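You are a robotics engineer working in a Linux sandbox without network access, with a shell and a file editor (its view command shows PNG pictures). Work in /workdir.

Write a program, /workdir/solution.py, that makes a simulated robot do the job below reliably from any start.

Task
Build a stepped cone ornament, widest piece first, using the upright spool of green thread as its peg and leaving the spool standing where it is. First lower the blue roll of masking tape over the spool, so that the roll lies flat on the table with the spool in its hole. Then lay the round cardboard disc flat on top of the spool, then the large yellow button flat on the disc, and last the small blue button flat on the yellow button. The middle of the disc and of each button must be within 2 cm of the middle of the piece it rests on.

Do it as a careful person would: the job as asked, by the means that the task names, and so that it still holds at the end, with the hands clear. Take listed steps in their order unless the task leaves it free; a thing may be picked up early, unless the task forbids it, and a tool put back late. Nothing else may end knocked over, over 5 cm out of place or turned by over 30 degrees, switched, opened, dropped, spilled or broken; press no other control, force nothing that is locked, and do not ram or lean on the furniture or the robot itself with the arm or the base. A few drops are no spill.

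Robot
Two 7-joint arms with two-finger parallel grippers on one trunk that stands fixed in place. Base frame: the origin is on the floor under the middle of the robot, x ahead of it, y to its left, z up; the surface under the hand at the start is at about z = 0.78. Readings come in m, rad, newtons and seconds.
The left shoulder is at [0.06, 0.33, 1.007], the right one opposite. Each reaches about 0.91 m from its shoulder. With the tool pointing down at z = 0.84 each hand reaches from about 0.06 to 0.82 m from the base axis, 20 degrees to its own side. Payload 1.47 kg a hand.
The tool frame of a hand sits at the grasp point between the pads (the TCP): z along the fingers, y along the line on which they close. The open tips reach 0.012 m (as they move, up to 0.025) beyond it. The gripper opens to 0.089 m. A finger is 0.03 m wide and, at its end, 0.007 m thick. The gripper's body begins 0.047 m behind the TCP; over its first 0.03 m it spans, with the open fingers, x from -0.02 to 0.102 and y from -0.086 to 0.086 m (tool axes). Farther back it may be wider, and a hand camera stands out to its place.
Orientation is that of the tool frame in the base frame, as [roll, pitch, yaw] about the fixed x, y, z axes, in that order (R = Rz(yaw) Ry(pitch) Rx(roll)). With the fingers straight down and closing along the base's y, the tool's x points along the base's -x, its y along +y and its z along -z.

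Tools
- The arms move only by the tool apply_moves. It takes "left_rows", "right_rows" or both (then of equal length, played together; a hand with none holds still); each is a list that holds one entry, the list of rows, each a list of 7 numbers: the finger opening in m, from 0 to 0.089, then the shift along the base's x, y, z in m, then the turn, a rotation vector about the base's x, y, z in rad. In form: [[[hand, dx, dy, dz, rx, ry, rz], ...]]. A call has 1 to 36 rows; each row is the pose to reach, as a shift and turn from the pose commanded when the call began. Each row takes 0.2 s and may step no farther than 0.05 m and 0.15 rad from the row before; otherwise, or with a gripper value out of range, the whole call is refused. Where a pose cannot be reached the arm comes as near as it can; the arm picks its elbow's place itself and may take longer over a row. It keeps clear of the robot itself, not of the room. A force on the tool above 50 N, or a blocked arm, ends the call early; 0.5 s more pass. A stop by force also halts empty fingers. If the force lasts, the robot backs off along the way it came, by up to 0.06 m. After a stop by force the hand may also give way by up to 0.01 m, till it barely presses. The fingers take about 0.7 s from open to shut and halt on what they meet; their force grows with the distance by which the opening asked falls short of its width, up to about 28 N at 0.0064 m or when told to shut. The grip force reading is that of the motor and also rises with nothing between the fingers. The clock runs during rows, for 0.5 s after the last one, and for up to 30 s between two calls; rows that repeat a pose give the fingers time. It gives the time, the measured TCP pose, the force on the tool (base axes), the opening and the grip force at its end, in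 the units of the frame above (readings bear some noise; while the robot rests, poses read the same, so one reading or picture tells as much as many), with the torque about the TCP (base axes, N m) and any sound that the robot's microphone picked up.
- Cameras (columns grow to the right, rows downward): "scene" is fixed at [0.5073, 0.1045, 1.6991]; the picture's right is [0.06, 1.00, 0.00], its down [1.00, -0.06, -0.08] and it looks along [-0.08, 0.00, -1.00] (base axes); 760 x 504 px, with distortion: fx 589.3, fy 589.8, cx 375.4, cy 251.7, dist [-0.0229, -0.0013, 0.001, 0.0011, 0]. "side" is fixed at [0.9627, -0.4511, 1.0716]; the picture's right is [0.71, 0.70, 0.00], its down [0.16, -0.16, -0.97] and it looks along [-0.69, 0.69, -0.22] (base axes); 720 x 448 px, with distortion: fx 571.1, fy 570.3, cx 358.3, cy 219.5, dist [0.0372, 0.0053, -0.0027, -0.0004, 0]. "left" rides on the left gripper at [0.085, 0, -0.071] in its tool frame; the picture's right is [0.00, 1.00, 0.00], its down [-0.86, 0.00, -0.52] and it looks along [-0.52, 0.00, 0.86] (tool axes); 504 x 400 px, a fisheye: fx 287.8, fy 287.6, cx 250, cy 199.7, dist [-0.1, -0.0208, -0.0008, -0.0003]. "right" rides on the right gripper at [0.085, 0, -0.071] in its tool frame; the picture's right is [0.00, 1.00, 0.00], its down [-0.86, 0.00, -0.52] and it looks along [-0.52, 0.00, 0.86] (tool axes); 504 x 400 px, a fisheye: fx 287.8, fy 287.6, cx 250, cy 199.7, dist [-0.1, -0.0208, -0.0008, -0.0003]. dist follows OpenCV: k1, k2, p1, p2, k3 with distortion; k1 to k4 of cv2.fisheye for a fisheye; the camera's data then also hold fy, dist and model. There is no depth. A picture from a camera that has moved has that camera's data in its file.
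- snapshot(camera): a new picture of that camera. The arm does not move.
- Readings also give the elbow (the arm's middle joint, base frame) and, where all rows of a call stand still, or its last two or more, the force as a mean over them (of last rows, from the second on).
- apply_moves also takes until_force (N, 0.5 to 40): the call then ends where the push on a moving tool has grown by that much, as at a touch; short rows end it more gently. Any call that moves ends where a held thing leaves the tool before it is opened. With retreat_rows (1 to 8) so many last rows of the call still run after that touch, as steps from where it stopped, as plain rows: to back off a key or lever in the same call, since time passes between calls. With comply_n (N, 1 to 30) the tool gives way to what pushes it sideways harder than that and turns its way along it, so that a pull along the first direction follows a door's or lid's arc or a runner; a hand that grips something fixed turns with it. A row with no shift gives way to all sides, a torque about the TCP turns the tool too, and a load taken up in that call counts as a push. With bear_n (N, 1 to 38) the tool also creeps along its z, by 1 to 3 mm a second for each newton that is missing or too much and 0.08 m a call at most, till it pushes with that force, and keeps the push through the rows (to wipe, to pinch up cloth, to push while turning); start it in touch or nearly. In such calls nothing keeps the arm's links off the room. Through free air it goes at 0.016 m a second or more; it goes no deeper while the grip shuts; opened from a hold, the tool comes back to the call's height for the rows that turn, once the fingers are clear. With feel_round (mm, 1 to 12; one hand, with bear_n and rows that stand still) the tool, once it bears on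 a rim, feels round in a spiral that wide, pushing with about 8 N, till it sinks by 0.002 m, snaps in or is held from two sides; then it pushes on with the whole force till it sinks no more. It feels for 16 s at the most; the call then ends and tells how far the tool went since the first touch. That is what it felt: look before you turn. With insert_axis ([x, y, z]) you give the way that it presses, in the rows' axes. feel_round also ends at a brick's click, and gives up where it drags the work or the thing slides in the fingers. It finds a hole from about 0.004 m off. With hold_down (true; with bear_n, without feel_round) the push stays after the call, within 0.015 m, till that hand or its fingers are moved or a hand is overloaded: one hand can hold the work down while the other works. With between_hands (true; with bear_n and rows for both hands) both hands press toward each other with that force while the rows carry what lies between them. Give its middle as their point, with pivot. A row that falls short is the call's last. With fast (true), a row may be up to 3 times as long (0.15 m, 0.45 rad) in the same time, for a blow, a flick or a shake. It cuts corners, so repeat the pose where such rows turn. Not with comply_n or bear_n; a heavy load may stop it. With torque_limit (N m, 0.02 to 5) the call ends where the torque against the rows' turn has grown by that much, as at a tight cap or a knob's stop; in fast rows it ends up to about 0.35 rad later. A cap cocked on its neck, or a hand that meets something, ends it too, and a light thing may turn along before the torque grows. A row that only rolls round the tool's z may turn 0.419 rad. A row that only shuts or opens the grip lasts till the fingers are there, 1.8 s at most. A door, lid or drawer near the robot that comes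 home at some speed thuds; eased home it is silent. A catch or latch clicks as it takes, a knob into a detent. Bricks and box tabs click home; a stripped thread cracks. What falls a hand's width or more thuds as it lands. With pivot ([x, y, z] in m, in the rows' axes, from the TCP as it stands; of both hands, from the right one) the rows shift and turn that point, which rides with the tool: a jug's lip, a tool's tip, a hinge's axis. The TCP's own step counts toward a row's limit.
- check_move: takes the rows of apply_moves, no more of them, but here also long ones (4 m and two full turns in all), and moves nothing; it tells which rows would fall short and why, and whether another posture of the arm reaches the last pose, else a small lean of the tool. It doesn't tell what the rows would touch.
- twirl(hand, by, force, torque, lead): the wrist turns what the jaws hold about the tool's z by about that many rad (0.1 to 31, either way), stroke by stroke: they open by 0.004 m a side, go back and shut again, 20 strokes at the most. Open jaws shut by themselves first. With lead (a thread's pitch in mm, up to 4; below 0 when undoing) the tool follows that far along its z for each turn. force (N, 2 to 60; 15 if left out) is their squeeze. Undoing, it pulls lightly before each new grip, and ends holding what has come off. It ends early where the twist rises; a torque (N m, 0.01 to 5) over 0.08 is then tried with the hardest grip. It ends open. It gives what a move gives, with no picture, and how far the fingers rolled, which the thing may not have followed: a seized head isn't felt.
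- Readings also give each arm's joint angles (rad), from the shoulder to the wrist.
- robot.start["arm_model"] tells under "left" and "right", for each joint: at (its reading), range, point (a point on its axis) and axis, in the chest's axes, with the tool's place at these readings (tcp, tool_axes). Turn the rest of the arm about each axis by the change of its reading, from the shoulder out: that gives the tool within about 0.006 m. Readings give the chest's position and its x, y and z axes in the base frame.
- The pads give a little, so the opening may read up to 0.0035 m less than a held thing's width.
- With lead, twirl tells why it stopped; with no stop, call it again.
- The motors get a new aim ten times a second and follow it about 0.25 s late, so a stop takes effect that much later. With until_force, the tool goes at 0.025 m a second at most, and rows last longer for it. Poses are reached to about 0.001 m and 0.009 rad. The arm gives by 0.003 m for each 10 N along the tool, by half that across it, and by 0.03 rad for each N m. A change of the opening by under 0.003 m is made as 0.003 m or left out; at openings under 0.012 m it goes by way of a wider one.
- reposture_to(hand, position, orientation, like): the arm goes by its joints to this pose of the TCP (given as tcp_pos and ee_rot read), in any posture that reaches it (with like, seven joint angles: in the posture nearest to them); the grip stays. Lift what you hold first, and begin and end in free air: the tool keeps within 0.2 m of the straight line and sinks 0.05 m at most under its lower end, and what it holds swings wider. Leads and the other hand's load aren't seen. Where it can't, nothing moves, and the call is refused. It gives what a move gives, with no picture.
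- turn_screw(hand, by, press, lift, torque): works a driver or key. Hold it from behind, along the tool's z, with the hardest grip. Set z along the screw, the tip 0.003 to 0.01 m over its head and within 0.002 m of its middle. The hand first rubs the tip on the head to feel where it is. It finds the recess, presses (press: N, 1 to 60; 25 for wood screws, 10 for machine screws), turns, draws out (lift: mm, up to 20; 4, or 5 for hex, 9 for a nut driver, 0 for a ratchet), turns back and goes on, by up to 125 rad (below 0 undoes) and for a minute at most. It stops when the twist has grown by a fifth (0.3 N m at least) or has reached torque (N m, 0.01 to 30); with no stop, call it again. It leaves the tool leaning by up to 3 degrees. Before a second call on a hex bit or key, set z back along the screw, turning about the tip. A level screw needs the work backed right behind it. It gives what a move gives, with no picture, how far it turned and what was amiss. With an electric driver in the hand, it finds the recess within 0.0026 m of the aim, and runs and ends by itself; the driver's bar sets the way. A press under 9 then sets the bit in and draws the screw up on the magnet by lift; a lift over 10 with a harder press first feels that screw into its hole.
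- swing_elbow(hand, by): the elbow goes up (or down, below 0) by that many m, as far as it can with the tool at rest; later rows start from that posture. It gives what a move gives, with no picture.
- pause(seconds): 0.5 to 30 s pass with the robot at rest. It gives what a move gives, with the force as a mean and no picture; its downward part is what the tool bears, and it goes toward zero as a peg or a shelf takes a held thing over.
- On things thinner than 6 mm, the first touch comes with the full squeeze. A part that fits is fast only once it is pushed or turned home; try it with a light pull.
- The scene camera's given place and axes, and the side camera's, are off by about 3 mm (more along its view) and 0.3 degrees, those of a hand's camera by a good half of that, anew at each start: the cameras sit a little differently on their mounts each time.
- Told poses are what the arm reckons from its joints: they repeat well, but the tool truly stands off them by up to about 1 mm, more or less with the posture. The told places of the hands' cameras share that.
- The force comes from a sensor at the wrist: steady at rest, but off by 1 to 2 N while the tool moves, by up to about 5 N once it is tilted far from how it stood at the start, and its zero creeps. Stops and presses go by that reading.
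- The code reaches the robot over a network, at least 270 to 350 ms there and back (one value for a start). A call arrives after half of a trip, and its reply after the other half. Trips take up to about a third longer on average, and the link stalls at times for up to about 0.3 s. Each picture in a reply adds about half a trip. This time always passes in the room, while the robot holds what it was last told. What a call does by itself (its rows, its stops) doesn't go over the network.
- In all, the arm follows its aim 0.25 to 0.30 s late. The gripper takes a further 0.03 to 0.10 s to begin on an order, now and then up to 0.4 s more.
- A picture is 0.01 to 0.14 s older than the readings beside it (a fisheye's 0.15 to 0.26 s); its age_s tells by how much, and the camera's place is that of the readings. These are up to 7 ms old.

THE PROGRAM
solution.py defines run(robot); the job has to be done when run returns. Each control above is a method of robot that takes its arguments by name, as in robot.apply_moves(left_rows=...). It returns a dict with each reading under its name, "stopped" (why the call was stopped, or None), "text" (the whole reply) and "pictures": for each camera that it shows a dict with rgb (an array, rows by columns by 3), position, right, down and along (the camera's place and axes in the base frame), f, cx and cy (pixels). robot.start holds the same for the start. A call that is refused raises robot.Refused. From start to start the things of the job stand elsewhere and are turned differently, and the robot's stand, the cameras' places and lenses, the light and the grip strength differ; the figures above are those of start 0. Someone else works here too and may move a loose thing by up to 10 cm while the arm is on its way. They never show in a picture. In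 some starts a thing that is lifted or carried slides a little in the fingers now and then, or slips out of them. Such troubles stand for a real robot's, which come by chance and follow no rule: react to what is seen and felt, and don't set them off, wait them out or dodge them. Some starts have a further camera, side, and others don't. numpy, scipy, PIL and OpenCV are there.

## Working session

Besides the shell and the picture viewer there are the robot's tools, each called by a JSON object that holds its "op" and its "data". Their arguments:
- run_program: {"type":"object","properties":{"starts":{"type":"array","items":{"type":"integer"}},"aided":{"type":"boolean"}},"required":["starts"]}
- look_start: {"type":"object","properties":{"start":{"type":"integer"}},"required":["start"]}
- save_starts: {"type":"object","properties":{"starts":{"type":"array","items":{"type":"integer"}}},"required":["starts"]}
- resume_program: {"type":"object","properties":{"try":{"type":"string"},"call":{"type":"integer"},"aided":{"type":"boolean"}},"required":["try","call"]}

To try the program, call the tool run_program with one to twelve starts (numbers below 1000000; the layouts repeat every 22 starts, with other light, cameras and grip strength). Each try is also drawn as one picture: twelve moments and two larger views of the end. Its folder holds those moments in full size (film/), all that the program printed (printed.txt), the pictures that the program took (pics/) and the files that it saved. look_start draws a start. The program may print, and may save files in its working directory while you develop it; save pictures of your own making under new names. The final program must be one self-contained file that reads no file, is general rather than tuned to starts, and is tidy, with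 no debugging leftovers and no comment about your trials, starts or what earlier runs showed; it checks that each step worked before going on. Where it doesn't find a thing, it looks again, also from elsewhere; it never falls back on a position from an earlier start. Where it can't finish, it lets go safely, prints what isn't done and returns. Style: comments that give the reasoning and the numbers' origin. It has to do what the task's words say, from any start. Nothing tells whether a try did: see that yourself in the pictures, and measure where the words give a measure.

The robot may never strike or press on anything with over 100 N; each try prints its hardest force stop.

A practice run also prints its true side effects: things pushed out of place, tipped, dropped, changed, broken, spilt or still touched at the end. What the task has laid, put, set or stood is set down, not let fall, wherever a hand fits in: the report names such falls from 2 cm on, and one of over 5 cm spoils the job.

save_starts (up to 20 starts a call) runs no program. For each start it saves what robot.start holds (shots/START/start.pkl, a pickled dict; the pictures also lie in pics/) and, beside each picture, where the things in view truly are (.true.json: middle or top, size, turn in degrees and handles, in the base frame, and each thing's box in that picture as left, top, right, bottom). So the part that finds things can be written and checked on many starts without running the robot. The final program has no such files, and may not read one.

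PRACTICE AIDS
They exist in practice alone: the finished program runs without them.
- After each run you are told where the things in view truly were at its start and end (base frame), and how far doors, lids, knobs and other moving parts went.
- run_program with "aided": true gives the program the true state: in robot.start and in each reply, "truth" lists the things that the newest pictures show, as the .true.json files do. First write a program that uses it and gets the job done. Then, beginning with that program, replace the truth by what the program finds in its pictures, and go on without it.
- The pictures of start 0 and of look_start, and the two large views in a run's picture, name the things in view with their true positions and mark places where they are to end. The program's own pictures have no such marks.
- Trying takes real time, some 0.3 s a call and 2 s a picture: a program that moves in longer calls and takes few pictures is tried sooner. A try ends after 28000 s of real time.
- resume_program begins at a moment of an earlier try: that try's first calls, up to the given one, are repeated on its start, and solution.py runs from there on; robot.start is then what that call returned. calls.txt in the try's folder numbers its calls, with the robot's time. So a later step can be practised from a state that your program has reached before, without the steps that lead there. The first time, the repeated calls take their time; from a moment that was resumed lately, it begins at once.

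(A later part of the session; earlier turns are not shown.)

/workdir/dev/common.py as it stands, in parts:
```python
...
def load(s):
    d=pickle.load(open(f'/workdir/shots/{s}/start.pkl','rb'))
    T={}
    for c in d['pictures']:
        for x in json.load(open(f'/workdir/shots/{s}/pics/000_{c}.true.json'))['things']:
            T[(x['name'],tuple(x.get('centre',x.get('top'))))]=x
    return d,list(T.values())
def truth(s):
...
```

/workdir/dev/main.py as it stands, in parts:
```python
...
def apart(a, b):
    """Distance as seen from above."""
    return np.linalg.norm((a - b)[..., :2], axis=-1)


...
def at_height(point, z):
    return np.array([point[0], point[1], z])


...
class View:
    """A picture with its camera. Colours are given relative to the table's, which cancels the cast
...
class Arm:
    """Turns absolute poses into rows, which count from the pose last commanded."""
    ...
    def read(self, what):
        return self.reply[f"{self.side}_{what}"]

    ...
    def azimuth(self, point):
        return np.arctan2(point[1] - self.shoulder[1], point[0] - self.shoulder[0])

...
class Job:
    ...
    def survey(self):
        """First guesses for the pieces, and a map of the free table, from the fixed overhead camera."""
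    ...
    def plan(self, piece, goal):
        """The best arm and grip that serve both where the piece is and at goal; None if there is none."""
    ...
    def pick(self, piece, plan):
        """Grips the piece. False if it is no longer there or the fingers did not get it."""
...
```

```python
                pick = self.best_pose(piece, grip, source, yaws, [miss.pick.yaw for miss in misses])
                place = pick and self.best_pose(piece, grip, goal)
                if place:
                    cost += pick[0] + place[0] + 0.1 * sum(miss.shift == shift for miss in misses)
                    cost += 0.1 * (arm is not self.arm_for(source))
                    # The roll had best trail the hand, for it is to reach the spool hand first.
                    cost += 0.1 * (grip.left * (source - goal) @ heading(place[1].yaw + np.pi / 2) > 0)
                    plans.append(Plan(cost, grip, shift, pick[1], place[1]))
        return min(plans, key=lambda plan: plan.cost, default=None)

    def hindrance(self, piece, plan):
        """A piece that has to go before this one can be taken: one on top, or under the fingers."""
        over = self.lying_over(piece)
        if over:
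            return over[0]
        gaps = self.gaps(piece, footprint(piece, plan.pick), plan.pick.pos[2] - plan.grip.up)
        near = sorted((other for other in gaps if other is not SPOOL and gaps[other].min() < 0.012),
                      key=lambda other: gaps[other].min())
        return near[0] if near and min(gap.min() for gap in gaps.values()) < 0 else None

    def free_spot(self, piece, arm):
        """A bare place near the piece, off the stack, that this arm and the spool's arm both reach."""
        points = grid(AREA_MIDDLE, (0.22, 0.4), TABLE_Z, 0.01).reshape(-1, 3)
        spool = self.at[SPOOL].centre
        room = np.min([self.room_at(points), apart(points, spool) - ROLL.radius,
                       *self.gaps(piece, points, TABLE_Z).values()], 0)
        cost = apart(points, self.at[piece].centre) + 20 * np.maximum(0, piece.radius + 0.045 - room)
        for reacher in (arm, self.arm_for(spool)):  # an upright hand gets 0.70 from its shoulder
            cost += 50 * np.maximum(0, apart(points, reacher.shoulder) - 0.68)
        return points[cost.argmin()]

    # Handling

    def pick(self, piece, plan):
        """Grips the piece. False if it is no longer there or the fingers did not get it."""
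        arm, pose, jaws, known = plan.grip.arm, plan.pick, JAWS[piece], self.at[piece]
        self.use(arm)
        arm.travel(raised(pose, CARRY_Z + plan.grip.up - pose.pos[2]), opening=jaws.before)
        hover = raised(pose, piece.height + 0.012 + piece.radius * np.linalg.norm(known.normal[:2]))
        if hover.pos[2] < arm.pose.pos[2] and arm.move(hover, step=0.005, until_force=4):
            return False
        seen = self.recheck(self.hand_picture(arm), piece)
        if not seen:
            return False
        self.at[piece] = seen
        pose = pose._replace(pos=pose.pos + at_height(seen.centre - known.centre, 0))
        arm.move(pose._replace(pos=at_height(pose.pos, arm.pose.pos[2])))
        if piece is ROLL:
            if arm.move(pose, step=0.004, until_force=4):
                return False
        else:
            # Feel for the surface. The tips advance as they close, so they meet it under the grip pose.
            touch = raised(pose, tip_drop(jaws.before, pose.lean) - tip_drop(jaws.width, pose.lean))
            arm.move(raised(touch, 0.006), step=0.005, until_force=4)
            touched = arm.move(raised(touch, -0.003), step=0.001, until_force=2)
            higher = arm.pose.pos[2] - touch.pos[2] if touched else 0.0005  # no touch: the piece overhangs
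            if higher > 0.003:  # the tips stand on a piece
                return False
            arm.move(raised(pose, higher))
        arm.move(arm.pose, opening=jaws.order)
        if abs(arm.read("grip_width") - jaws.width) > 0.004:
            return False
        arm.held_width = arm.read("grip_width")
        return True

    def lower(self, piece, grip, pose, hang):
        """Lowers the piece from just above pose. True if it came to rest on something about there."""
        arm = grip.arm
        near = raised(pose, 0.008 + hang)
        if arm.pose.pos[2] > near.pos[2] + 0.001:
            arm.move(near, step=0.005, until_force=3)
        # 2 N is just above the sensor's error in motion; more presses a sagging or tilted piece level.
        force = 5 if piece is ROLL or hang > 0.003 else 2
        touched = arm.move(raised(pose, -0.004), step=0.001, until_force=force)
        return touched and arm.pose.pos[2] < pose.pos[2] + 0.012 + hang

    def lay_on_stack(self, piece, plan):
        """Stops beside the stack to check the base, then sets the piece on it. False if that fails."""
        grip, base, goal = plan.grip, BASE[piece], self.seat(piece)
        arm, yaw = grip.arm, plan.place.yaw
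        # From 60 degrees off the near side, neither the fingers nor the piece hide the base. The roll
        # comes hand first, since it may sag on its far side.
        side = -np.sign(grip.left) or np.copysign(1, (arm.pose.pos - goal) @ heading(yaw + np.pi / 2))
        beside = goal + (ROLL.radius + min(piece.radius, DISC.radius) + 0.01) * heading(yaw + side * 2 * np.pi / 3)
        self.carry(grip, arm.drawn_in(grip_pose(grip, at_height(beside, CARRY_Z), yaw)))
        seen = self.recheck(self.hand_picture(arm), base)
        if seen:
            self.at[base] = seen
            pose = grip_pose(grip, self.seat(piece), yaw)
            arm.move(raised(pose, CARRY_Z - TABLE_Z if piece is ROLL else 0.008), step=0.025)
            if self.lower(piece, grip, pose, 0.0):
                return True
        self.doubt(base)
        return False

    def carry(self, grip, pose):
        """Lifts the piece straight up, gently at first, to the height of pose and takes it there."""
        arm = grip.arm
        rise = pose.pos[2] - arm.pose.pos[2]
        up = arm.drawn_in(raised(arm.pose, rise))
        arm.move(*[raised(arm.pose, by) for by in (0.004, 0.012) if by < rise], up, up, pose, step=0.03)

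    def lay_on_table(self, piece, grip, spot, hang):
        option = self.best_pose(piece, grip, spot)
        if option is None:
            return False
        self.carry(grip, grip.arm.drawn_in(raised(option[1], CARRY_Z - TABLE_Z + hang)))
        return self.lower(piece, grip, option[1], hang)

    def transfer(self, piece, plan, spot=None):
        """Takes the piece to its place in the stack, or to spot on the table. True if it was set down.

        If the stack turns out not to be as recorded, the piece goes to a free spot instead.
        """
        self.moves_left -= 1
        if self.moves_left < 0:
            raise GiveUp(f"the {piece.name} would not stay in the hand or in its place")
        grip, arm, done = plan.grip, plan.grip.arm, False
        hang = piece.radius * np.linalg.norm(self.at[piece].normal[:2])  # of a tilted piece's low edge
        self.misses[piece].append(plan)
        try:
            if self.pick(piece, plan):
                self.misses[piece].clear()
                done = self.lay_on_table(piece, grip, spot, hang) if spot is not None else self.lay_on_stack(piece, plan)
                done = done or self.lay_on_table(piece, grip, self.free_spot(piece, arm), hang)
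        except Slipped:
            print(f"The {piece.name} slipped out of the fingers.")
        except Blocked:
            print(f"The {arm.side} arm was held up.")
        if self.misses[piece]:
            self.doubt(piece)
        else:  # wherever it has got to, it is to be looked for under the hand
            under = arm.pose.pos - grip_pose(grip, np.zeros(3), arm.pose.yaw).pos
            self.at[piece] = Sighting(0.0, at_height(under, (under[2] if done else TABLE_Z) + piece.height / 2), UP)
        if done:
            arm.release()
        else:
            arm.let_go_safely()
        return done

    def put_aside(self, piece, waiting=()):
        """Lays the piece level on a free spot, first doing the same with whatever hinders that."""
        while True:
            if not self.find(piece):
                raise GiveUp(f"the {piece.name} can't be found")
            spot = self.free_spot(piece, self.arm_for(self.at[piece].centre))
            plan = self.plan(piece, spot)
            if plan is None:
                raise GiveUp(f"the {piece.name} is out of reach")
            other = self.hindrance(piece, plan)
            if other and other not in waiting:
                self.put_aside(other, (*waiting, piece))
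            elif self.transfer(piece, plan, spot):
                self.find(piece)
                return

    def advance(self, piece):
        """Does the next thing toward getting the piece into its place."""
        seat = self.seat(piece)
        for other in PIECES[PIECES.index(piece) + 1:]:
            if (other in self.at and self.top(other) > seat[2] + 0.001
                    and apart(self.at[other].centre, seat) < piece.radius + other.radius + 0.01):
                return self.put_aside(other)
        plan = self.plan(piece, seat) if is_level(self.at[piece]) else None
        if plan is None or self.hindrance(piece, plan):
            return self.put_aside(piece)  # from there it lies level and free, for the spool's arm
        self.transfer(piece, plan)

    def build(self):
        self.survey()
        opened = False
        for _ in range(100):
            if not self.is_sure(SPOOL) and not self.find(SPOOL):
                raise GiveUp("the spool can't be found standing upright")
            if not self.not_done():
                return
            piece = self.not_done()[0]
            if self.find(piece):
                if self.is_sure(SPOOL) and self.not_done()[:1] == [piece]:
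                    self.advance(piece)
            elif piece in (YELLOW, BLUE) and not opened:
                opened = True  # the one place that no camera sees is inside the roll, under the disc
                self.put_aside(ROLL)
                if SPOOL in self.at:
                    self.examine(piece, self.at[SPOOL].centre)
            else:
                raise GiveUp(f"the {piece.name} can't be found")
        raise GiveUp("the stack doesn't stay as it is built")


def run(robot):
    job = Job(robot)
    try:
        job.build()
        print("The ornament is built.")
    except (GiveUp, Blocked, robot.Refused) as trouble:
        print(f"Stopped, as {str(trouble) or 'an arm is held up'}.",
              "Not in place:", ", ".join(piece.name for piece in job.not_done()))
    for arm in job.arms:
        try:
            arm.let_go_safely()
            arm.park()
        except (Blocked, robot.Refused):
            print(f"The {arm.side} arm could not be parked.")
```

```text
New file created successfully at /workdir/dev/main.py
```

```bash
cd /workdir && cat > dev/shim.py <<'E'


# ===== development shim (logging only; not part of the final program) =====
import time as _time, json as _json
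_LOG = open("trace.txt", "w")
_N = [0]
def _say(*a): print(*a, file=_LOG, flush=True)
def _f(x): return "[" + " ".join(f"{v:.4f}" for v in x) + "]"
def _s(s): return "none" if s is None else f"q{s.quality:.2f} {_f(s.centre)} t{np.degrees(np.arccos(min(1, s.normal[2]))):.0f}"
_play = Arm.play
def _p(self, path, until_force):
    try:
        return _play(self, path, until_force)
    finally:
        _N[0] += 1; r = self.reply
        _say(f"    #{_N[0]} {r['time']:.1f} {self.side} n{len(path)} -> {_f(path[-1].pos)} y{path[-1].yaw:.2f} l{path[-1].lean:.2f} o{self.opening:.3f} | {_f(self.read('tcp_pos'))} w{self.read('grip_width')} F{self.read('contact_force')}", (r["stopped"] or "")[:75], "OUT" if "out of reach" in r["text"] else "", r.get("sound", ""))
Arm.play = _p
_TRUTH = [None]
def _pic(self, camera):
    r = self.robot.snapshot(camera=camera); _N[0] += 1; _say(f"    #{_N[0]} picture {camera}")
    if "truth" in r:
        _TRUTH[0] = r["truth"]
        _say("      truth", "; ".join(f"{x['name'][:6]} {_f(x['centre'])} t{x['tilt']}" for x in r["truth"] if x["name"] in ("masking tape", "cardboard disc", "thread spool", "button") and "centre" in x and x["centre"][1] > -0.258))
    return View(r["pictures"][camera], self.table_colours[camera])
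Job.picture = _pic
def _wrap(name, show):
    f = getattr(Job, name)
    def g(self, *a, **k):
        t = _time.process_time(); r = f(self, *a, **k); _say(" ", name, show(self, a, r), f"({_time.process_time() - t:.2f}s)"); return r
    setattr(Job, name, g)
_rec = lambda self: "; ".join(f"{p.name[:4]} {_s(s)}" for p, s in self.at.items())
_wrap("note", lambda self, a, r: _rec(self))
_wrap("survey", lambda self, a, r: _rec(self))
_wrap("recheck", lambda self, a, r: a[1].name + " " + _s(r))
_wrap("examine", lambda self, a, r: f"{a[0].name} {r} {_s(self.at.get(a[0]))} cal {[len(x.mount_errors) for x in self.arms]}")
_wrap("plan", lambda self, a, r: a[0].name + (" none" if r is None else f" cost {r.cost:.2f} {r.grip.arm.side} lean {r.grip.lean:.2f} shift {r.shift:.3f} left {r.grip.left} turns {r.pick.yaw - r.grip.arm.azimuth(r.pick.pos):.2f} {r.place.yaw - r.grip.arm.azimuth(r.place.pos):.2f}"))
_wrap("hindrance", lambda self, a, r: r and r.name)
_wrap("free_spot", lambda self, a, r: _f(r))
_wrap("pick", lambda self, a, r: f"{a[0].name} {r}")
_wrap("lower", lambda self, a, r: f"{a[0].name} {r} rest {a[1].arm.pose.pos[2] - a[2].pos[2]:.4f}")
_wrap("transfer", lambda self, a, r: f"{a[0].name} {r} {'aside' if len(a) > 2 else ''}")
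E
cat > dev/mk.sh <<'E'
#!/bin/bash
cd /workdir; cat dev/main.py dev/shim.py "$@" > solution.py; python3 -c "import ast;ast.parse(open('solution.py').read())"
E
chmod +x dev/mk.sh; dev/mk.sh; cat > /tmp/t.py <<'E'
import sys,time; sys.path.insert(0,'/workdir/dev')
from common import *; import main as M
class Rb:
    def __init__(s,d): s.start=d
    def snapshot(s,camera): return s.start
ims=[]
for s in range(40):
    d,_=load(s); T=truth(s); j=M.Job(Rb(d)); j.use=lambda a:None; t=time.time(); j.survey(); t1=time.time()
    names=dict(zip(M.PIECES,('spool','roll','disc','yellow','blue')))
    e={n:(round(float(M.apart(j.at[p].centre,T[n]))*1000) if p in j.at else None) for p,n in names.items()}
    pl=[]
    for p in M.BASE:
        if p in j.at:
            t2=time.time(); r=j.plan(p,M.at_height(T['spool'],0.78 if p is M.ROLL else 0.825)); pl.append(None if r is None else (r.grip.arm.side[0],round(np.degrees(r.grip.lean)),round(float(r.cost),2)))
    print(s,list(e.values()),[len(a.mount_errors) for a in j.arms],round(t1-t,2),round(time.time()-t2,2),pl)
    if s<12: ims.append(np.clip(j.room[2]*4000,0,255).astype(np.uint8))
cv2.imwrite('/tmp/a.png',np.vstack([np.hstack(ims[i:i+4]) for i in(0,4,8)]))
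E
python3 /tmp/t.py
```

```text
0 [4, 5, 4, 4, 5] [1, 1] 0.42 0.09 [('l', 0, 0.8), ('l', 0, 0.0), ('l', 0, 0.0), ('l', 0, 0.0)]
1 [7, 8, 7, 8, 7] [1, 0] 0.31 0.08 [('l', 0, 0.5), ('l', 6, 0.39), ('l', 12, 0.63), ('l', 6, 0.31)]
2 [6, 8, 7, 7, 8] [1, 1] 0.34 0.09 [('l', 0, 0.6), ('l', 0, 0.12), ('r', 9, 0.47), ('l', 0, 0.0)]
3 [7, 6, 6, 6, 6] [1, 1] 0.31 0.1 [('l', 0, 0.47), ('l', 0, 0.04), ('r', 0, 0.1), ('r', 0, 0.1)]
4 [1, 2, 1, 1, 1] [1, 1] 0.35 0.1 [('l', 0, 1.07), ('l', 0, 0.0), ('r', 0, 0.0), ('l', 0, 0.0)]
5 [5, 4, 4, 4, 4] [1, 1] 0.31 0.1 [('r', 0, 0.61), ('r', 0, 0.0), ('r', 0, 0.0), ('r', 0, 0.0)]
6 [8, 7, 8, 8, 7] [1, 1] 0.3 0.08 [('r', 0, 0.65), ('r', 0, 0.0), ('r', 0, 0.0), ('r', 0, 0.0)]
7 [4, 5, 4, 4, 5] [1, 1] 0.34 0.09 [('l', 0, 0.82), ('l', 0, 0.0), ('l', 0, 0.0), ('l', 0, 0.0)]
8 [11, 12, 12, 12, 12] [1, 1] 0.31 0.1 [('l', 0, 0.19), ('r', 0, 0.0), ('r', 0, 0.03), ('l', 0, 0.0)]
9 [6, 5, 6, 6, 6] [1, 1] 0.3 0.1 [('l', 0, 0.62), ('r', 0, 0.0), ('r', 0, 0.0), ('r', 0, 0.0)]
10 [2, 2, 2, 2, 3] [1, 1] 0.37 0.1 [('l', 0, 1.16), ('l', 0, 0.0), ('l', 0, 0.09), ('l', 0, 0.08)]
11 [4, 4, 5, 5, 5] [0, 1] 0.32 0.11 [('l', 0, 0.84), ('l', 0, 0.0), ('r', 0, 0.0), ('l', 0, 0.0)]
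12 [5, 5, 5, 5, 5] [1, 1] 0.32 0.1 [('l', 0, 0.67), ('r', 0, 0.0), ('l', 0, 0.1), ('l', 0, 0.11)]
13 [1, 1, 1, 1, 1] [1, 0] 0.29 0.08 [('l', 0, 1.03), ('l', 0, 0.02), ('l', 0, 0.04), ('l', 0, 0.0)]
14 [6, 7, 8, 7, 7] [1, 1] 0.27 0.06 [('l', 0, 0.51), ('l', 0, 0.08), ('l', 0, 0.0), ('l', 0, 0.0)]
15 [4, 3, 5, 5, 4] [1, 1] 0.31 0.08 [('l', 3, 1.16), ('l', 0, 0.12), ('l', 12, 0.63), ('l', 0, 0.12)]
16 [4, 5, 7, 6, 6] [1, 1] 0.29 0.08 [('l', 6, 1.0), ('l', 9, 0.47), ('l', 9, 0.47), ('l', 9, 0.47)]
17 [5, 5, 5, 4, 5] [0, 1] 0.37 0.1 [('l', 0, 0.61), ('l', 0, 0.08), ('r', 0, 0.0), ('l', 0, 0.75)]
18 [2, None, 1, 2, 1] [1, 1] 0.3 0.09 [('r', 0, 0.0), ('r', 0, 0.0), ('r', 0, 0.0)]
19 [None, 10, 11, 11, 11] [1, 1] 0.28 0.09 [('l', 0, 0.22), ('r', 0, 0.27), ('r', 0, 0.83), ('r', 0, 0.67)]
20 [3, 2, 2, 2, 2] [0, 1] 0.32 0.09 [('l', 0, 0.94), ('l', 0, 0.0), ('l', 0, 0.0), ('l', 0, 0.0)]
21 [4, 7, 4, 4, 5] [1, 1] 0.3 0.11 [('l', 0, 0.64), ('l', 0, 0.0), ('l', 0, 0.0), ('l', 0, 0.0)]
22 [5, 4, 5, 4, 4] [1, 1] 0.33 0.1 [('l', 0, 0.74), ('l', 0, 0.0), ('l', 0, 0.0), ('l', 0, 0.0)]
23 [3, 1, 2, 2, 2] [1, 1] 0.32 0.08 [('l', 0, 1.17), ('l', 6, 0.31), ('l', 9, 0.47), ('l', 6, 0.31)]
24 [4, 5, 4, 3, 5] [1, 1] 0.36 0.09 [('l', 0, 0.78), ('l', 0, 0.12), ('r', 9, 0.47), ('l', 0, 0.0)]
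25 [2, 6, 5, 4, 4] [1, 0] 0.29 0.1 [('r', 0, 1.11), ('l', 0, 0.0), ('r', 0, 0.1), ('r', 0, 0.1)]
26 [5, 5, 7, 7, 6] [1, 1] 0.27 0.09 [('l', 0, 0.58), ('l', 0, 0.04), ('r', 0, 0.0), ('l', 0, 0.0)]
27 [4, 5, 4, 4, 4] [1, 1] 0.33 0.09 [('r', 0, 0.77), ('r', 0, 0.12), ('r', 0, 0.0), ('r', 0, 0.0)]
28 [None, 7, None, 7, 6] [1, 1] 0.29 0.08 [('r', 0, 0.34), ('r', 0, 0.65), ('r', 0, 0.65)]
29 [10, None, 9, 9, 9] [1, 1] 0.29 0.08 [('l', 0, 0.04), ('l', 0, 0.0), ('l', 0, 0.0)]
30 [10, 9, 10, 10, 10] [1, 1] 0.29 0.09 [('l', 0, 0.27), ('r', 0, 0.0), ('r', 0, 0.04), ('l', 0, 0.0)]
31 [5, 6, 5, 4, 6] [1, 1] 0.34 0.09 [('r', 0, 0.64), ('r', 0, 0.0), ('r', 0, 0.0), ('r', 0, 0.0)]
32 [2, 2, 2, None, None] [1, 1] 0.28 0.08 [('l', 0, 0.83), ('l', 0, 0.0)]
33 [2, 1, 2, 2, 2] [1, 1] 0.32 0.09 [('l', 0, 0.99), ('l', 0, 0.0), ('r', 0, 0.0), ('l', 0, 0.0)]
34 [2, 3, 2, 3, 3] [0, 0] 0.3 0.1 [('l', 0, 0.84), ('r', 0, 0.12), ('l', 0, 0.1), ('l', 0, 0.14)]
35 [5, 5, 6, 6, 6] [1, 1] 0.38 0.09 [('l', 0, 0.74), ('l', 0, 0.0), ('l', 0, 0.04), ('l', 0, 0.0)]
36 [3, 3, 2, 3, 3] [1, 1] 0.31 0.06 [('l', 0, 0.77), ('l', 0, 0.0), ('l', 0, 0.0), ('l', 0, 0.0)]
37 [10, 10, 10, 11, 10] [0, 1] 0.29 0.08 [('l', 3, 0.33), ('l', 0, 0.12), ('l', 12, 0.63), ('l', 0, 0.12)]
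38 [5, 8, 8, 8, None] [1, 1] 0.27 0.08 [('l', 0, 0.8), ('l', 9, 0.47), ('l', 9, 0.47)]
39 [5, 6, 6, 6, 7] [1, 1] 0.32 0.1 [('l', 0, 0.78), ('l', 0, 0.0), ('r', 0, 0.0), ('l', 0, 0.0)]
```

View /tmp/a.png

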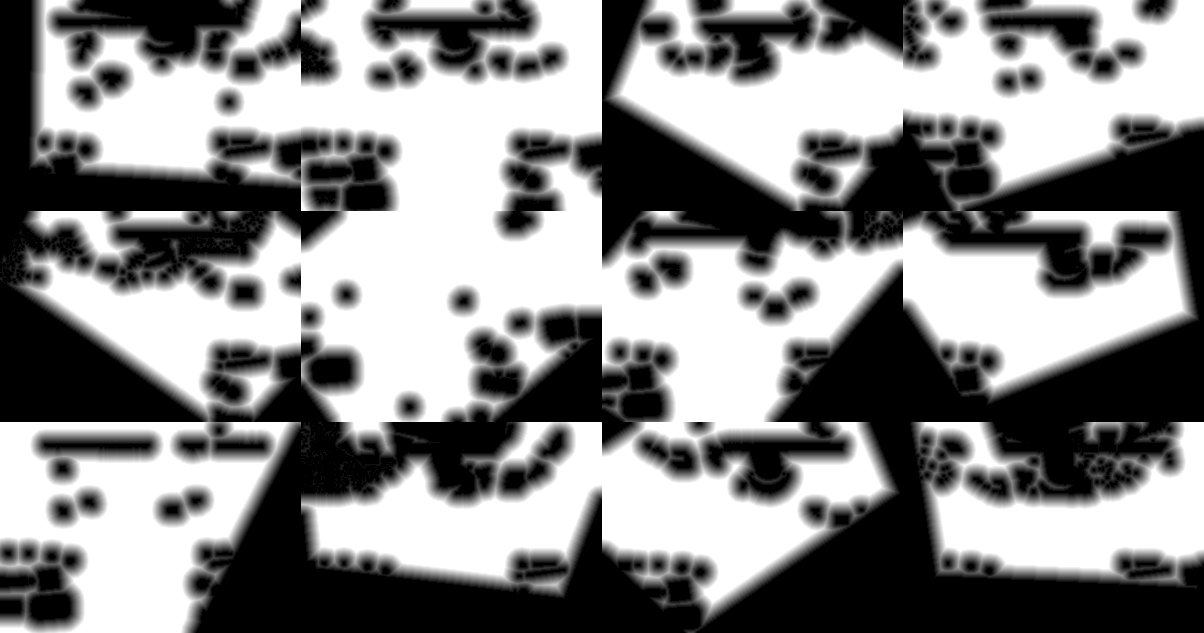

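```bash
cd /workdir && ls -la . dev runs && wc -l dev/main.py && sed -n 1,420p dev/main.py
```

```text
.:
total 76
drwxr-xr-x  7 agent agent  4096 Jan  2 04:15 .
drwxr-xr-x 22 root  root   4096 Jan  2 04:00 ..
drwxr-xr-x  2 agent agent  4096 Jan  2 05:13 dev
drwxr-xr-x  2 agent agent  4096 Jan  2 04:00 pics
drwxr-xr-x 13 agent agent  4096 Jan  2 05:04 runs
drwxr-xr-x 42 agent agent  4096 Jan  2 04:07 shots
-rw-r--r--  1 agent agent 48920 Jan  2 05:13 solution.py
drwxr-xr-x  3 agent agent  4096 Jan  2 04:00 start0

dev:
total 124
drwxr-xr-x 2 agent agent  4096 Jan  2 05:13 .
drwxr-xr-x 7 agent agent  4096 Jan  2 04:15 ..
-rw-r--r-- 1 agent agent 11428 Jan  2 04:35 aided.py
-rwxr-xr-x 1 agent agent   235 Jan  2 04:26 brief.sh
-rw-r--r-- 1 agent agent   918 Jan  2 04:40 chroma.py
-rw-r--r-- 1 agent agent  2104 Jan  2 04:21 colours.py
-rw-r--r-- 1 agent agent  1595 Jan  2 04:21 common.py
-rw-r--r-- 1 agent agent  1326 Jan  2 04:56 evalrun.py
-rw-r--r-- 1 agent agent  1424 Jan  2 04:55 evalstart.py
-rw-r--r-- 1 agent agent   927 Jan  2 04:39 inhand.py
-rw-r--r-- 1 agent agent 46297 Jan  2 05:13 main.py
-rwxr-xr-x 1 agent agent   135 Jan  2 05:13 mk.sh
-rw-r--r-- 1 agent agent  1212 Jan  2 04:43 refcheck.py
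-rw-r--r-- 1 agent agent   746 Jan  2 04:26 sheet.py
-rw-r--r-- 1 agent agent  2623 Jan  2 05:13 shim.py
-rw-r--r-- 1 agent agent  8948 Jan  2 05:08 vision.py

runs:
total 52
drwxr-xr-x 13 agent agent 4096 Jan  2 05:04 .
drwxr-xr-x  7 agent agent 4096 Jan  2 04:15 ..
drwxr-xr-x  4 agent agent 4096 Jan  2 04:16 003_start0
drwxr-xr-x  4 agent agent 4096 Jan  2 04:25 004_start0
drwxr-xr-x  4 agent agent 4096 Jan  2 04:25 004_start16
drwxr-xr-x  4 agent agent 4096 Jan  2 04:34 005_start0
drwxr-xr-x  4 agent agent 4096 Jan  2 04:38 006_start1
drwxr-xr-x  4 agent agent 4096 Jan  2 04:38 006_start2
drwxr-xr-x  4 agent agent 4096 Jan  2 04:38 006_start3
drwxr-xr-x  4 agent agent 4096 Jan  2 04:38 006_start5
drwxr-xr-x  4 agent agent 4096 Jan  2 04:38 006_start6
drwxr-xr-x  4 agent agent 4096 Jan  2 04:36 006_start8
drwxr-xr-x  4 agent agent 4096 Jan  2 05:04 007_start0
921 dev/main.py
"""Builds the stepped cone: the roll round the spool, then the disc and the two buttons on top.

The program keeps a record of where each piece was last seen and always does the next thing that
this record calls for. A piece counts as placed only once it has been seen in its place, so one
that slips, or that someone moves, is simply looked for and fetched again.

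Lengths are in m and angles in rad, in the base frame unless said otherwise.
"""
from collections import namedtuple

import cv2
import numpy as np
from scipy.spatial.transform import Rotation

UP = np.array([0.0, 0.0, 1.0])
TABLE_Z = 0.78  # as the task gives it; the fingertips feel for the exact height before each pinch

# The pieces' measured sizes. bore is the radius where the colour of the top face begins (the roll's
# card core, the spool's hole); wall is the upright part of the rim (a button's rim is rounded).
Piece = namedtuple("Piece", "name colour radius bore height wall")
SPOOL = Piece("spool", "white", 0.014, 0.003, 0.043, 0.043)
ROLL = Piece("roll of tape", "blue", 0.056, 0.0415, 0.025, 0.025)
DISC = Piece("cardboard disc", "tan", 0.030, 0.0, 0.004, 0.004)
YELLOW = Piece("yellow button", "yellow", 0.0104, 0.0, 0.004, 0.002)
BLUE = Piece("blue button", "blue", 0.0104, 0.0, 0.004, 0.002)
PIECES = (SPOOL, ROLL, DISC, YELLOW, BLUE)
BASE = {ROLL: SPOOL, DISC: SPOOL, YELLOW: DISC, BLUE: YELLOW}  # in the task's order
ROLL_HOLE = 0.038

CARRY_Z = TABLE_Z + 0.065  # a carried piece's underside: 14 mm over the yellow button on the stack
LOOK_Z = TABLE_Z + 0.13    # the TCP when looking or travelling: the camera then covers about 0.3 m
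# What the two arms can reach, roughly: middle and half sides.
AREA_MIDDLE, AREA_HALF = np.array([0.52, 0.0, TABLE_Z]), (0.36, 0.54)


class GiveUp(Exception):
    """The job can't be finished."""


class Slipped(Exception):
    """The held piece has left the fingers."""


class Blocked(Exception):
    """An arm was stopped, or fell short, where it should have moved freely."""


def apart(a, b):
    """Distance as seen from above."""
    return np.linalg.norm((a - b)[..., :2], axis=-1)


def heading(yaw):
    return np.array([np.cos(yaw), np.sin(yaw), 0.0])


def at_height(point, z):
    return np.array([point[0], point[1], z])


# ------------------------------------------------------------------------------------------ seeing

# quality runs from 0 (only a guess) to 1 (the whole outline is there, filled with the right colour).
# A piece in plain view scores over 0.75, one partly behind a finger over 0.5. Chance patterns reach
# 0.4 at close range and 0.6 from afar, so what is seen from afar serves only as a guess.
Sighting = namedtuple("Sighting", "quality centre normal")
CLEAR, PARTLY = 0.7, 0.45
NOTHING = Sighting(0.0, AREA_MIDDLE, UP)


def best_of(found):
    return max(found, key=lambda seen: seen.quality, default=NOTHING)


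def is_level(seen):
    return seen.normal[2] > np.cos(0.12)  # a few times the noise of a measured tilt


def grid(middle, half, z, cell):
    """A level raster of points. Sampled in a picture, it gives a plan view at that height."""
    xs, ys = (m + cell * np.arange(-round(h / cell), round(h / cell) + 1)
              for m, h in zip(middle, np.broadcast_to(half, 2)))
    return np.stack(np.meshgrid(xs, ys, [z], indexing="ij"), -1)[:, :, 0]


class View:
    """A picture with its camera. Colours are given relative to the table's, which cancels the cast
    of the light and of the camera."""

    def __init__(self, picture, table_colour=None):
        self.lens = picture
        self.eye = np.array(picture["position"], float)
        self.axes = np.array([picture[key] for key in ("right", "down", "along")], float)
        # The blur quiets the grain, and the small lift keeps colour ratios finite in black parts.
        self.image = cv2.GaussianBlur(picture["rgb"].astype(np.float32), (0, 0), 0.8) + 4
        if table_colour is None:
            # Most of what lies just ahead of the robot is bare table; the dark fingers are left out.
            samples = self.sample(grid((0.6, 0.0), (0.2, 0.3), TABLE_Z, 0.006)).reshape(-1, 3)
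            samples = samples[samples[:, 1] > 80]
            table_colour = np.median(samples if len(samples) > 200 else self.image.reshape(-1, 3), 0)
        self.table_colour = table_colour
        # Cutting all channels where the first one saturates keeps overexposed white from turning blue.
        self.image = np.minimum(self.image / table_colour, 255 / table_colour.max())

    def pixel_size(self, point):
        return np.linalg.norm(point - self.eye) / self.lens["f"]

    def sample(self, points):
        """The colours at a 2-D array of points in the room (OpenCV's lens models); NaN if out of view."""
        x, y, z = np.moveaxis((points - self.eye) @ self.axes.T, -1, 0)
        k, off_axis = self.lens["dist"], np.hypot(x, y) + 1e-9
        angle = np.arctan2(off_axis, z)
        if self.lens["model"] == "fisheye":
            scale = angle * np.polyval([*k[::-1], 1], angle ** 2) / off_axis
            a, b = x * scale, y * scale
        else:
            x, y = x / z, y / z
            r2 = x * x + y * y
            scale = 1 + r2 * (k[0] + r2 * (k[1] + r2 * k[4]))
            a = x * scale + 2 * k[2] * x * y + k[3] * (r2 + 2 * x * x)
            b = y * scale + 2 * k[3] * x * y + k[2] * (r2 + 2 * y * y)
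        # Beyond 1.15 rad the fisheye's picture is black and the lens models fold back on themselves.
        column = np.where(angle < 1.15, self.lens["cx"] + self.lens["f"] * a, -9)
        row = self.lens["cy"] + self.lens["fy"] * b
        return cv2.remap(self.image, column.astype(np.float32), row.astype(np.float32),
                         cv2.INTER_LINEAR, borderValue=(np.nan,) * 3)


def has_colour(samples, colour):
    """Tests u = log(red/green) and v = log(blue/green), which shade hardly changes.

    Measured (u, v): blue (-0.37, 0.58), yellow (0.1, -1.1), card (0.17, -0.25), thread (-0.55, -0.5),
    the table's veins up to (0.06, -0.21). The limits lie near the table's side, as glare bleaches.
    """
    red, green, blue = np.moveaxis(np.log(samples), -1, 0)
    u, v = red - green, blue - green
    if colour == "blue":
        return (v - u > 0.28) & (v > 0.14) & (u < 0.03)
    if colour == "yellow":
        return (v < np.where(green > 0.1, -0.25, -0.42)) & (u > 0.25 * v) & (u < -0.3 * v)
    if colour == "tan":
        return (u + 0.25 * v > 0.055) & (u < 0.5) & (v < -0.08) & (v > -0.7)
    if colour == "green":
        return (u < -0.18) & (v < -0.1)
    # White or grey, and not darker than deep shade: the spool's top and the bare table.
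    return (u > -0.14) & (u + 0.25 * v < 0.07) & (abs(v) < 0.3) & (green > -1.2)


def spokes(normal):
    """60 directions round a rim that lies square to normal."""
    first = np.cross(normal, [1.0, 0.0, 0.0])
    first /= np.linalg.norm(first)
    angle = np.linspace(0, 2 * np.pi, 60, endpoint=False)[:, None]
    return np.cos(angle) * first + np.sin(angle) * np.cross(normal, first)


def leverage(view, points, outward, normal):
    """For edge points in a plane: how far each seems to move outward in it, per m that it truly moves."""
    ray = points - view.eye
    return outward - np.outer(np.sum(outward * ray, 1) / (ray @ normal), normal)


def edge_gaps(view, piece, centre, normal, size, span):
    """Looks for the strongest edge within span pixels of the expected outline, spoke by spoke.

    Returns the gaps in pixels, how they depend on (size, x, y, z, two tilts), and which are real.
    """
    outward = spokes(normal)
    top = centre + normal * piece.wall / 2
    radius = np.full(len(outward), piece.radius)
    # Where the wall faces the camera the outline is the lower rim. The spool's white top stands out
    # against its own thread, so its upper rim is used all round.
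    lower = (outward @ (view.eye - top) > piece.radius) & (piece is not SPOOL)
    if piece is ROLL:  # where the tape meets the core there is a second circle
        radius = np.r_[radius, np.full(len(outward), piece.bore)]
        lower = np.r_[lower, np.zeros(len(outward), bool)]
        outward = np.vstack([outward, outward])
    rim = top + size * radius[:, None] * outward - np.outer(lower, normal * piece.wall)
    pixel = view.pixel_size(top)
    steps = np.arange(-span - 1, span + 1.1, 0.5)
    line = view.sample(rim[:, None] + pixel * steps[:, None] * outward[:, None])
    # Colour differences weigh more than brightness, so that a rim beats its own shadow.
    line = line @ np.array([[4, -4, 0], [0, -2.5, 2.5], [0, 1, 0]]).T / line.mean((1, 2), keepdims=True)
    change = np.nan_to_num(np.linalg.norm(line[:, 4:] - line[:, :-4], axis=2))
    best = change.argmax(1)
    real = (change.max(1) > 0.15) & (best > 0) & (best < change.shape[1] - 1)  # 0.15: above the grain
    pull = leverage(view, rim, outward, normal)
    slope = np.column_stack([radius, pull, np.cross(rim - centre, pull)[:, :2]]) / pixel
    return steps[best + 2], slope, real


def fit(views, piece, centre, normal=UP, free=False, spans=(6, 4, 3)):
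    """Pulls the piece's outline onto the edges in the pictures and rates the result.

    Height and tilt stay as given unless free, which takes two views. The size may vary: a size that
    comes out wrong tells that the piece is nearer or farther than assumed.
    """
    count, size = 6 if free else 3, 1.0
    stiffness = np.array([1e3, 1e4, 1e4, 1e4, 10, 10])[:count]  # 1 / (3 %, 1 cm, 0.3 rad) squared
    for span in spans:
        gap, slope, real = map(np.concatenate, zip(*(edge_gaps(view, piece, centre, normal, size, span)
                                                     for view in views)))
        step, a = np.zeros(6), slope[:, :count]
        for tolerance in (span, span / 2, 1.5, 1.5, 1.5):  # edges of other things lose their weight
            weight = real / (1 + ((gap - slope @ step) / tolerance) ** 2) ** 2
            wanted = a.T @ (gap * weight)
            wanted[0] += stiffness[0] * (1 - size)
            step[:count] = np.linalg.solve(a.T @ (a * weight[:, None]) + np.diag(stiffness), wanted)
        size, centre = size + step[0], centre + step[1:4]
        normal = normal + np.cross([*step[4:], 0], normal)
        normal /= np.linalg.norm(normal)
    pixels = piece.radius / views[-1].pixel_size(centre)
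    outline = np.mean(real & (abs(gap - slope @ step) < 0.8 + 0.01 * pixels))
    # Allowed for: 2 % in the piece's size, 3 mm in its distance and 0.3 px in the edges.
    allowed = 0.02 + 0.003 / np.linalg.norm(centre - views[-1].eye)
    misfit = max(0, (abs(size - 1) - allowed) * pixels - 0.3)
    # Of five rings on the top face the best two count: glare or a smaller piece may hide the others.
    radii = np.linspace(piece.bore, piece.radius, 8)[2:7, None, None]
    face = centre + normal * piece.height / 2 + radii * spokes(normal)
    fill = np.mean([np.sort(has_colour(view.sample(face), piece.colour).mean(1))[-2:] for view in views])
    return Sighting(outline * fill / (1 + misfit ** 2), centre, normal)


def ring_mean(plan, inner, outer, cell):
    """The mean of a plan view over a ring around each of its points."""
    n = int(np.ceil(outer / cell))
    radius = cell * np.hypot(*np.mgrid[-n:n + 1, -n:n + 1])
    ring = ((radius >= inner) & (radius <= outer)).astype(np.float32)
    return cv2.filter2D(plan.astype(np.float32), -1, ring / ring.sum(), borderType=cv2.BORDER_REPLICATE)


def candidates(views, piece, foot, middle, half):
    """The few likeliest centres, within half of middle, for a piece whose underside is at foot."""
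    cell = 0.001 if piece is SPOOL else 0.002
    points = grid(middle, np.add(half, piece.radius), foot + piece.height, cell)
    if piece is SPOOL:  # a dark hole in an even white face
        white = np.nan_to_num(views[0].sample(points).min(2))
        face = ring_mean(white, 0.0065, 0.0105, cell)
        rough = np.sqrt(abs(ring_mean(white ** 2, 0.0065, 0.0105, cell) - face ** 2))
        score = (face - ring_mean(white, 0, 0.0015, cell) - 3 * rough) / (face + 0.1)
    else:  # the right colour on the top face, and little of it just beside
        mask = np.mean([has_colour(view.sample(points), piece.colour) for view in views], 0)
        score = ring_mean(mask, piece.bore, piece.radius, cell)
        score -= 0.5 * ring_mean(mask, piece.radius + 0.002, piece.radius + 0.008, cell)
        if piece is ROLL:
            score -= ring_mean(mask, piece.bore - 0.008, piece.bore - 0.001, cell)
    for _ in range(6):
        i, j = np.unravel_index(score.argmax(), score.shape)
        if score[i, j] < 0.12:
            return
        yield points[i, j] - UP * piece.height / 2
        cv2.circle(score, (int(j), int(i)), 6, -1.0, -1)


def lacks_thread(view, centre):
    """True if the side of a supposed spool is in view (over 20 degrees off its axis) but not green."""
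    ray = view.eye - centre
    side = centre + np.linspace(-0.012, 0.015, 10)[:, None, None] * UP + 0.008 * spokes(UP)
    return apart(view.eye, centre) > 0.36 * ray[2] and not has_colour(view.sample(side), "green").any()


def level_sightings(view, piece, foot, middle, half):
    """Where the piece may be lying level with its underside at foot."""
    centres = candidates([view], piece, foot, middle, half)
    if piece is SPOOL:  # its hole has fixed the centre closely; a wide search would stray to its foot
        return [fit([view], piece, c, spans=(3,)) for c in centres if not lacks_thread(view, c)]
    return [fit([view], piece, c) for c in centres]


def leaning_sighting(views, piece, middle):
    """The piece at any height and tilt, from several views: for one that has come down askew."""
    tilts = [UP] + [0.82 * UP + 0.57 * heading(a) for a in np.arange(6) * np.pi / 3]  # 35 degrees
    found = []
    for foot in TABLE_Z + np.arange(0, 0.05, 0.01):
        for centre, _ in zip(candidates(views, piece, foot, middle, 0.08), range(2)):
            found += [fit(views, piece, centre, tilt, free=True, spans=(10, 6, 4, 3)) for tilt in tilts]
    return best_of(found)


# ------------------------------------------------------------------------------------------ moving

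# yaw is where the hand's camera side faces, unwrapped; lean tips the fingers from the vertical that
# way, which extends the reach and keeps both fingertips at one height.
Pose = namedtuple("Pose", "pos yaw lean")
WIDE = 0.089
PAD = 0.015  # half a finger's width


def tool_axes(yaw, lean):
    return Rotation.from_euler("xyz", [np.pi, -lean, yaw])


def raised(pose, by):
    return pose._replace(pos=pose.pos + by * UP)


def tip_reach(opening):
    """How far the tips stand beyond the TCP: an arc through the task's 12 mm (open) and 25 mm."""
    return np.sqrt(0.055 ** 2 - ((opening - 0.017) / 2) ** 2) - 0.0297


def tip_drop(opening, lean):
    """How far the tips' lowest corner is under the TCP."""
    return tip_reach(opening) * np.cos(lean) + PAD * np.sin(lean)


class Arm:
    """Turns absolute poses into rows, which count from the pose last commanded."""

    def __init__(self, robot, side):
        self.robot, self.side, self.reply = robot, side, robot.start
        self.sign = 1 if side == "left" else -1
        self.shoulder = np.array([0.06, 0.33 * self.sign, 1.007])
        self.opening = WIDE
        self.held_width = None
        self.mount_errors = []
        self.sync()

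    def read(self, what):
        return self.reply[f"{self.side}_{what}"]

    def sync(self):
        """Takes the measured pose as the commanded one, as the robot does when it is stopped."""
        pos = np.array(self.read("tcp_pos"))
        _, pitch, yaw = self.read("ee_rot")
        # Of yaws a full turn apart take the one that the last joint shows, so as to turn off its stops.
        rough = self.azimuth(pos) + self.sign * self.read("joint angles")[6]
        self.pose = Pose(pos, yaw + 2 * np.pi * np.round((rough - yaw) / (2 * np.pi)), -pitch)
        self.axes = Rotation.from_euler("xyz", self.read("ee_rot"))

    def azimuth(self, point):
        return np.arctan2(point[1] - self.shoulder[1], point[0] - self.shoulder[0])

    def reaches(self, pose):
        """By the arm model the wrist is 0.247 behind the TCP and 0.076 off its axis, and gets 0.645
        from the shoulder. 11 mm of that are kept for corrections."""
        along = heading(pose.yaw) * np.sin(pose.lean) - UP * np.cos(pose.lean)
        wrist = pose.pos - 0.247 * along - self.shoulder
        axial = wrist @ along
        return np.hypot(axial, np.linalg.norm(wrist - axial * along) - 0.076) < 0.634

    def drawn_in(self, pose):
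        while not self.reaches(pose):
            pose = pose._replace(pos=pose.pos - 0.005 * heading(self.azimuth(pose.pos)))
        return pose

    def move(self, *poses, opening=None, step=0.04, until_force=None):
        """Goes straight from pose to pose. Returns True if until_force ended it at a touch."""
        if opening is not None:
            self.opening = opening
        path, last = [], self.pose
        for pose in poses:
            turn = np.hypot(pose.yaw - last.yaw, pose.lean - last.lean)
            n = int(np.ceil(max(1, np.linalg.norm(pose.pos - last.pos) / step, turn / 0.135)))
            path += [Pose(*(a + (b - a) * k / n for a, b in zip(last, pose))) for k in range(1, n + 1)]
            last = pose
        # 22 rows of at most 0.135 rad stay under half a turn, where a rotation vector is unique.
        for first in range(0, len(path), 22):
            if self.play(path[first:first + 22], until_force):
                return True
        return False

    def play(self, path, until_force):
        rows = [np.r_[self.opening, pose.pos - self.pose.pos,
                      (tool_axes(pose.yaw, pose.lean) * self.axes.inv()).as_rotvec()].tolist()
                for pose in path]
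        guard = {"until_force": until_force} if until_force else {}
        self.reply = self.robot.apply_moves(**{f"{self.side}_rows": [rows]}, **guard)
        self.pose, self.axes = path[-1], tool_axes(path[-1].yaw, path[-1].lean)
        stop = self.reply["stopped"] or ""
        touched = "as was asked" in stop
        if touched:  # guarded moves go straight down, so only the height has changed
            self.pose = self.pose._replace(pos=at_height(self.pose.pos, self.read("tcp_pos")[2]))
        elif stop or "out of reach" in self.reply["text"]:
            self.sync()
        # The force reading dips when a piece only slides; the fingers close in when it is gone.
        if self.held_width and ("held thing" in stop or self.read("grip_width") < self.held_width - 0.004):
            self.held_width = None
            raise Slipped
        if not touched and np.linalg.norm(self.pose.pos - path[-1].pos) > 0.003:
            raise Blocked
        return touched

    def travel(self, pose, opening=WIDE):
        """Takes the empty hand up, across and down, well above the things on the table."""
        up, over = (self.drawn_in(raised(p, max(0, LOOK_Z - p.pos[2]))) for p in (self.pose, pose))
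        self.move(up, over, pose, opening=opening)

    def park(self):
        """To the side: clear of the other arm and out of the fixed cameras' way."""
        rest = Pose(np.array([0.30, 0.48 * self.sign, 1.05]), 0.0, 0.0)
        if np.linalg.norm(self.pose.pos - rest.pos) > 0.01:
            self.travel(rest)

    def release(self):
        """Opens by 4 mm a side (the spool is close behind a finger in the roll) and lifts straight off."""
        if self.opening < self.read("grip_width") + 0.003:
            self.held_width = None
            self.move(self.pose, opening=min(WIDE, self.read("grip_width") + 0.008))
        if self.pose.pos[2] < LOOK_Z - 0.02:
            slow = [raised(self.pose, by) for by in (0.004, 0.008, 0.014)]
            self.move(*slow, self.drawn_in(raised(self.pose, max(0.02, LOOK_Z - 0.03 - self.pose.pos[2]))),
                      step=0.015)

    def let_go_safely(self):
        """Lowers whatever is held until it rests, then releases it."""
        try:
            if self.held_width:
                self.move(raised(self.pose, TABLE_Z - self.pose.pos[2]), step=0.002, until_force=3)
        except (Slipped, Blocked):
            pass
        self.release()

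    def calibrate(self, view):
        """Corrects the view's eye by where the camera really sits on the hand, up to 6 mm off.

        The open fingers are the target: two straight edges of each one's outline, as measured in
        the plane of the tips (tool x, y and the way out of the finger) for the nominal camera.
        """
        if self.read("grip_width") > WIDE - 0.001:
```

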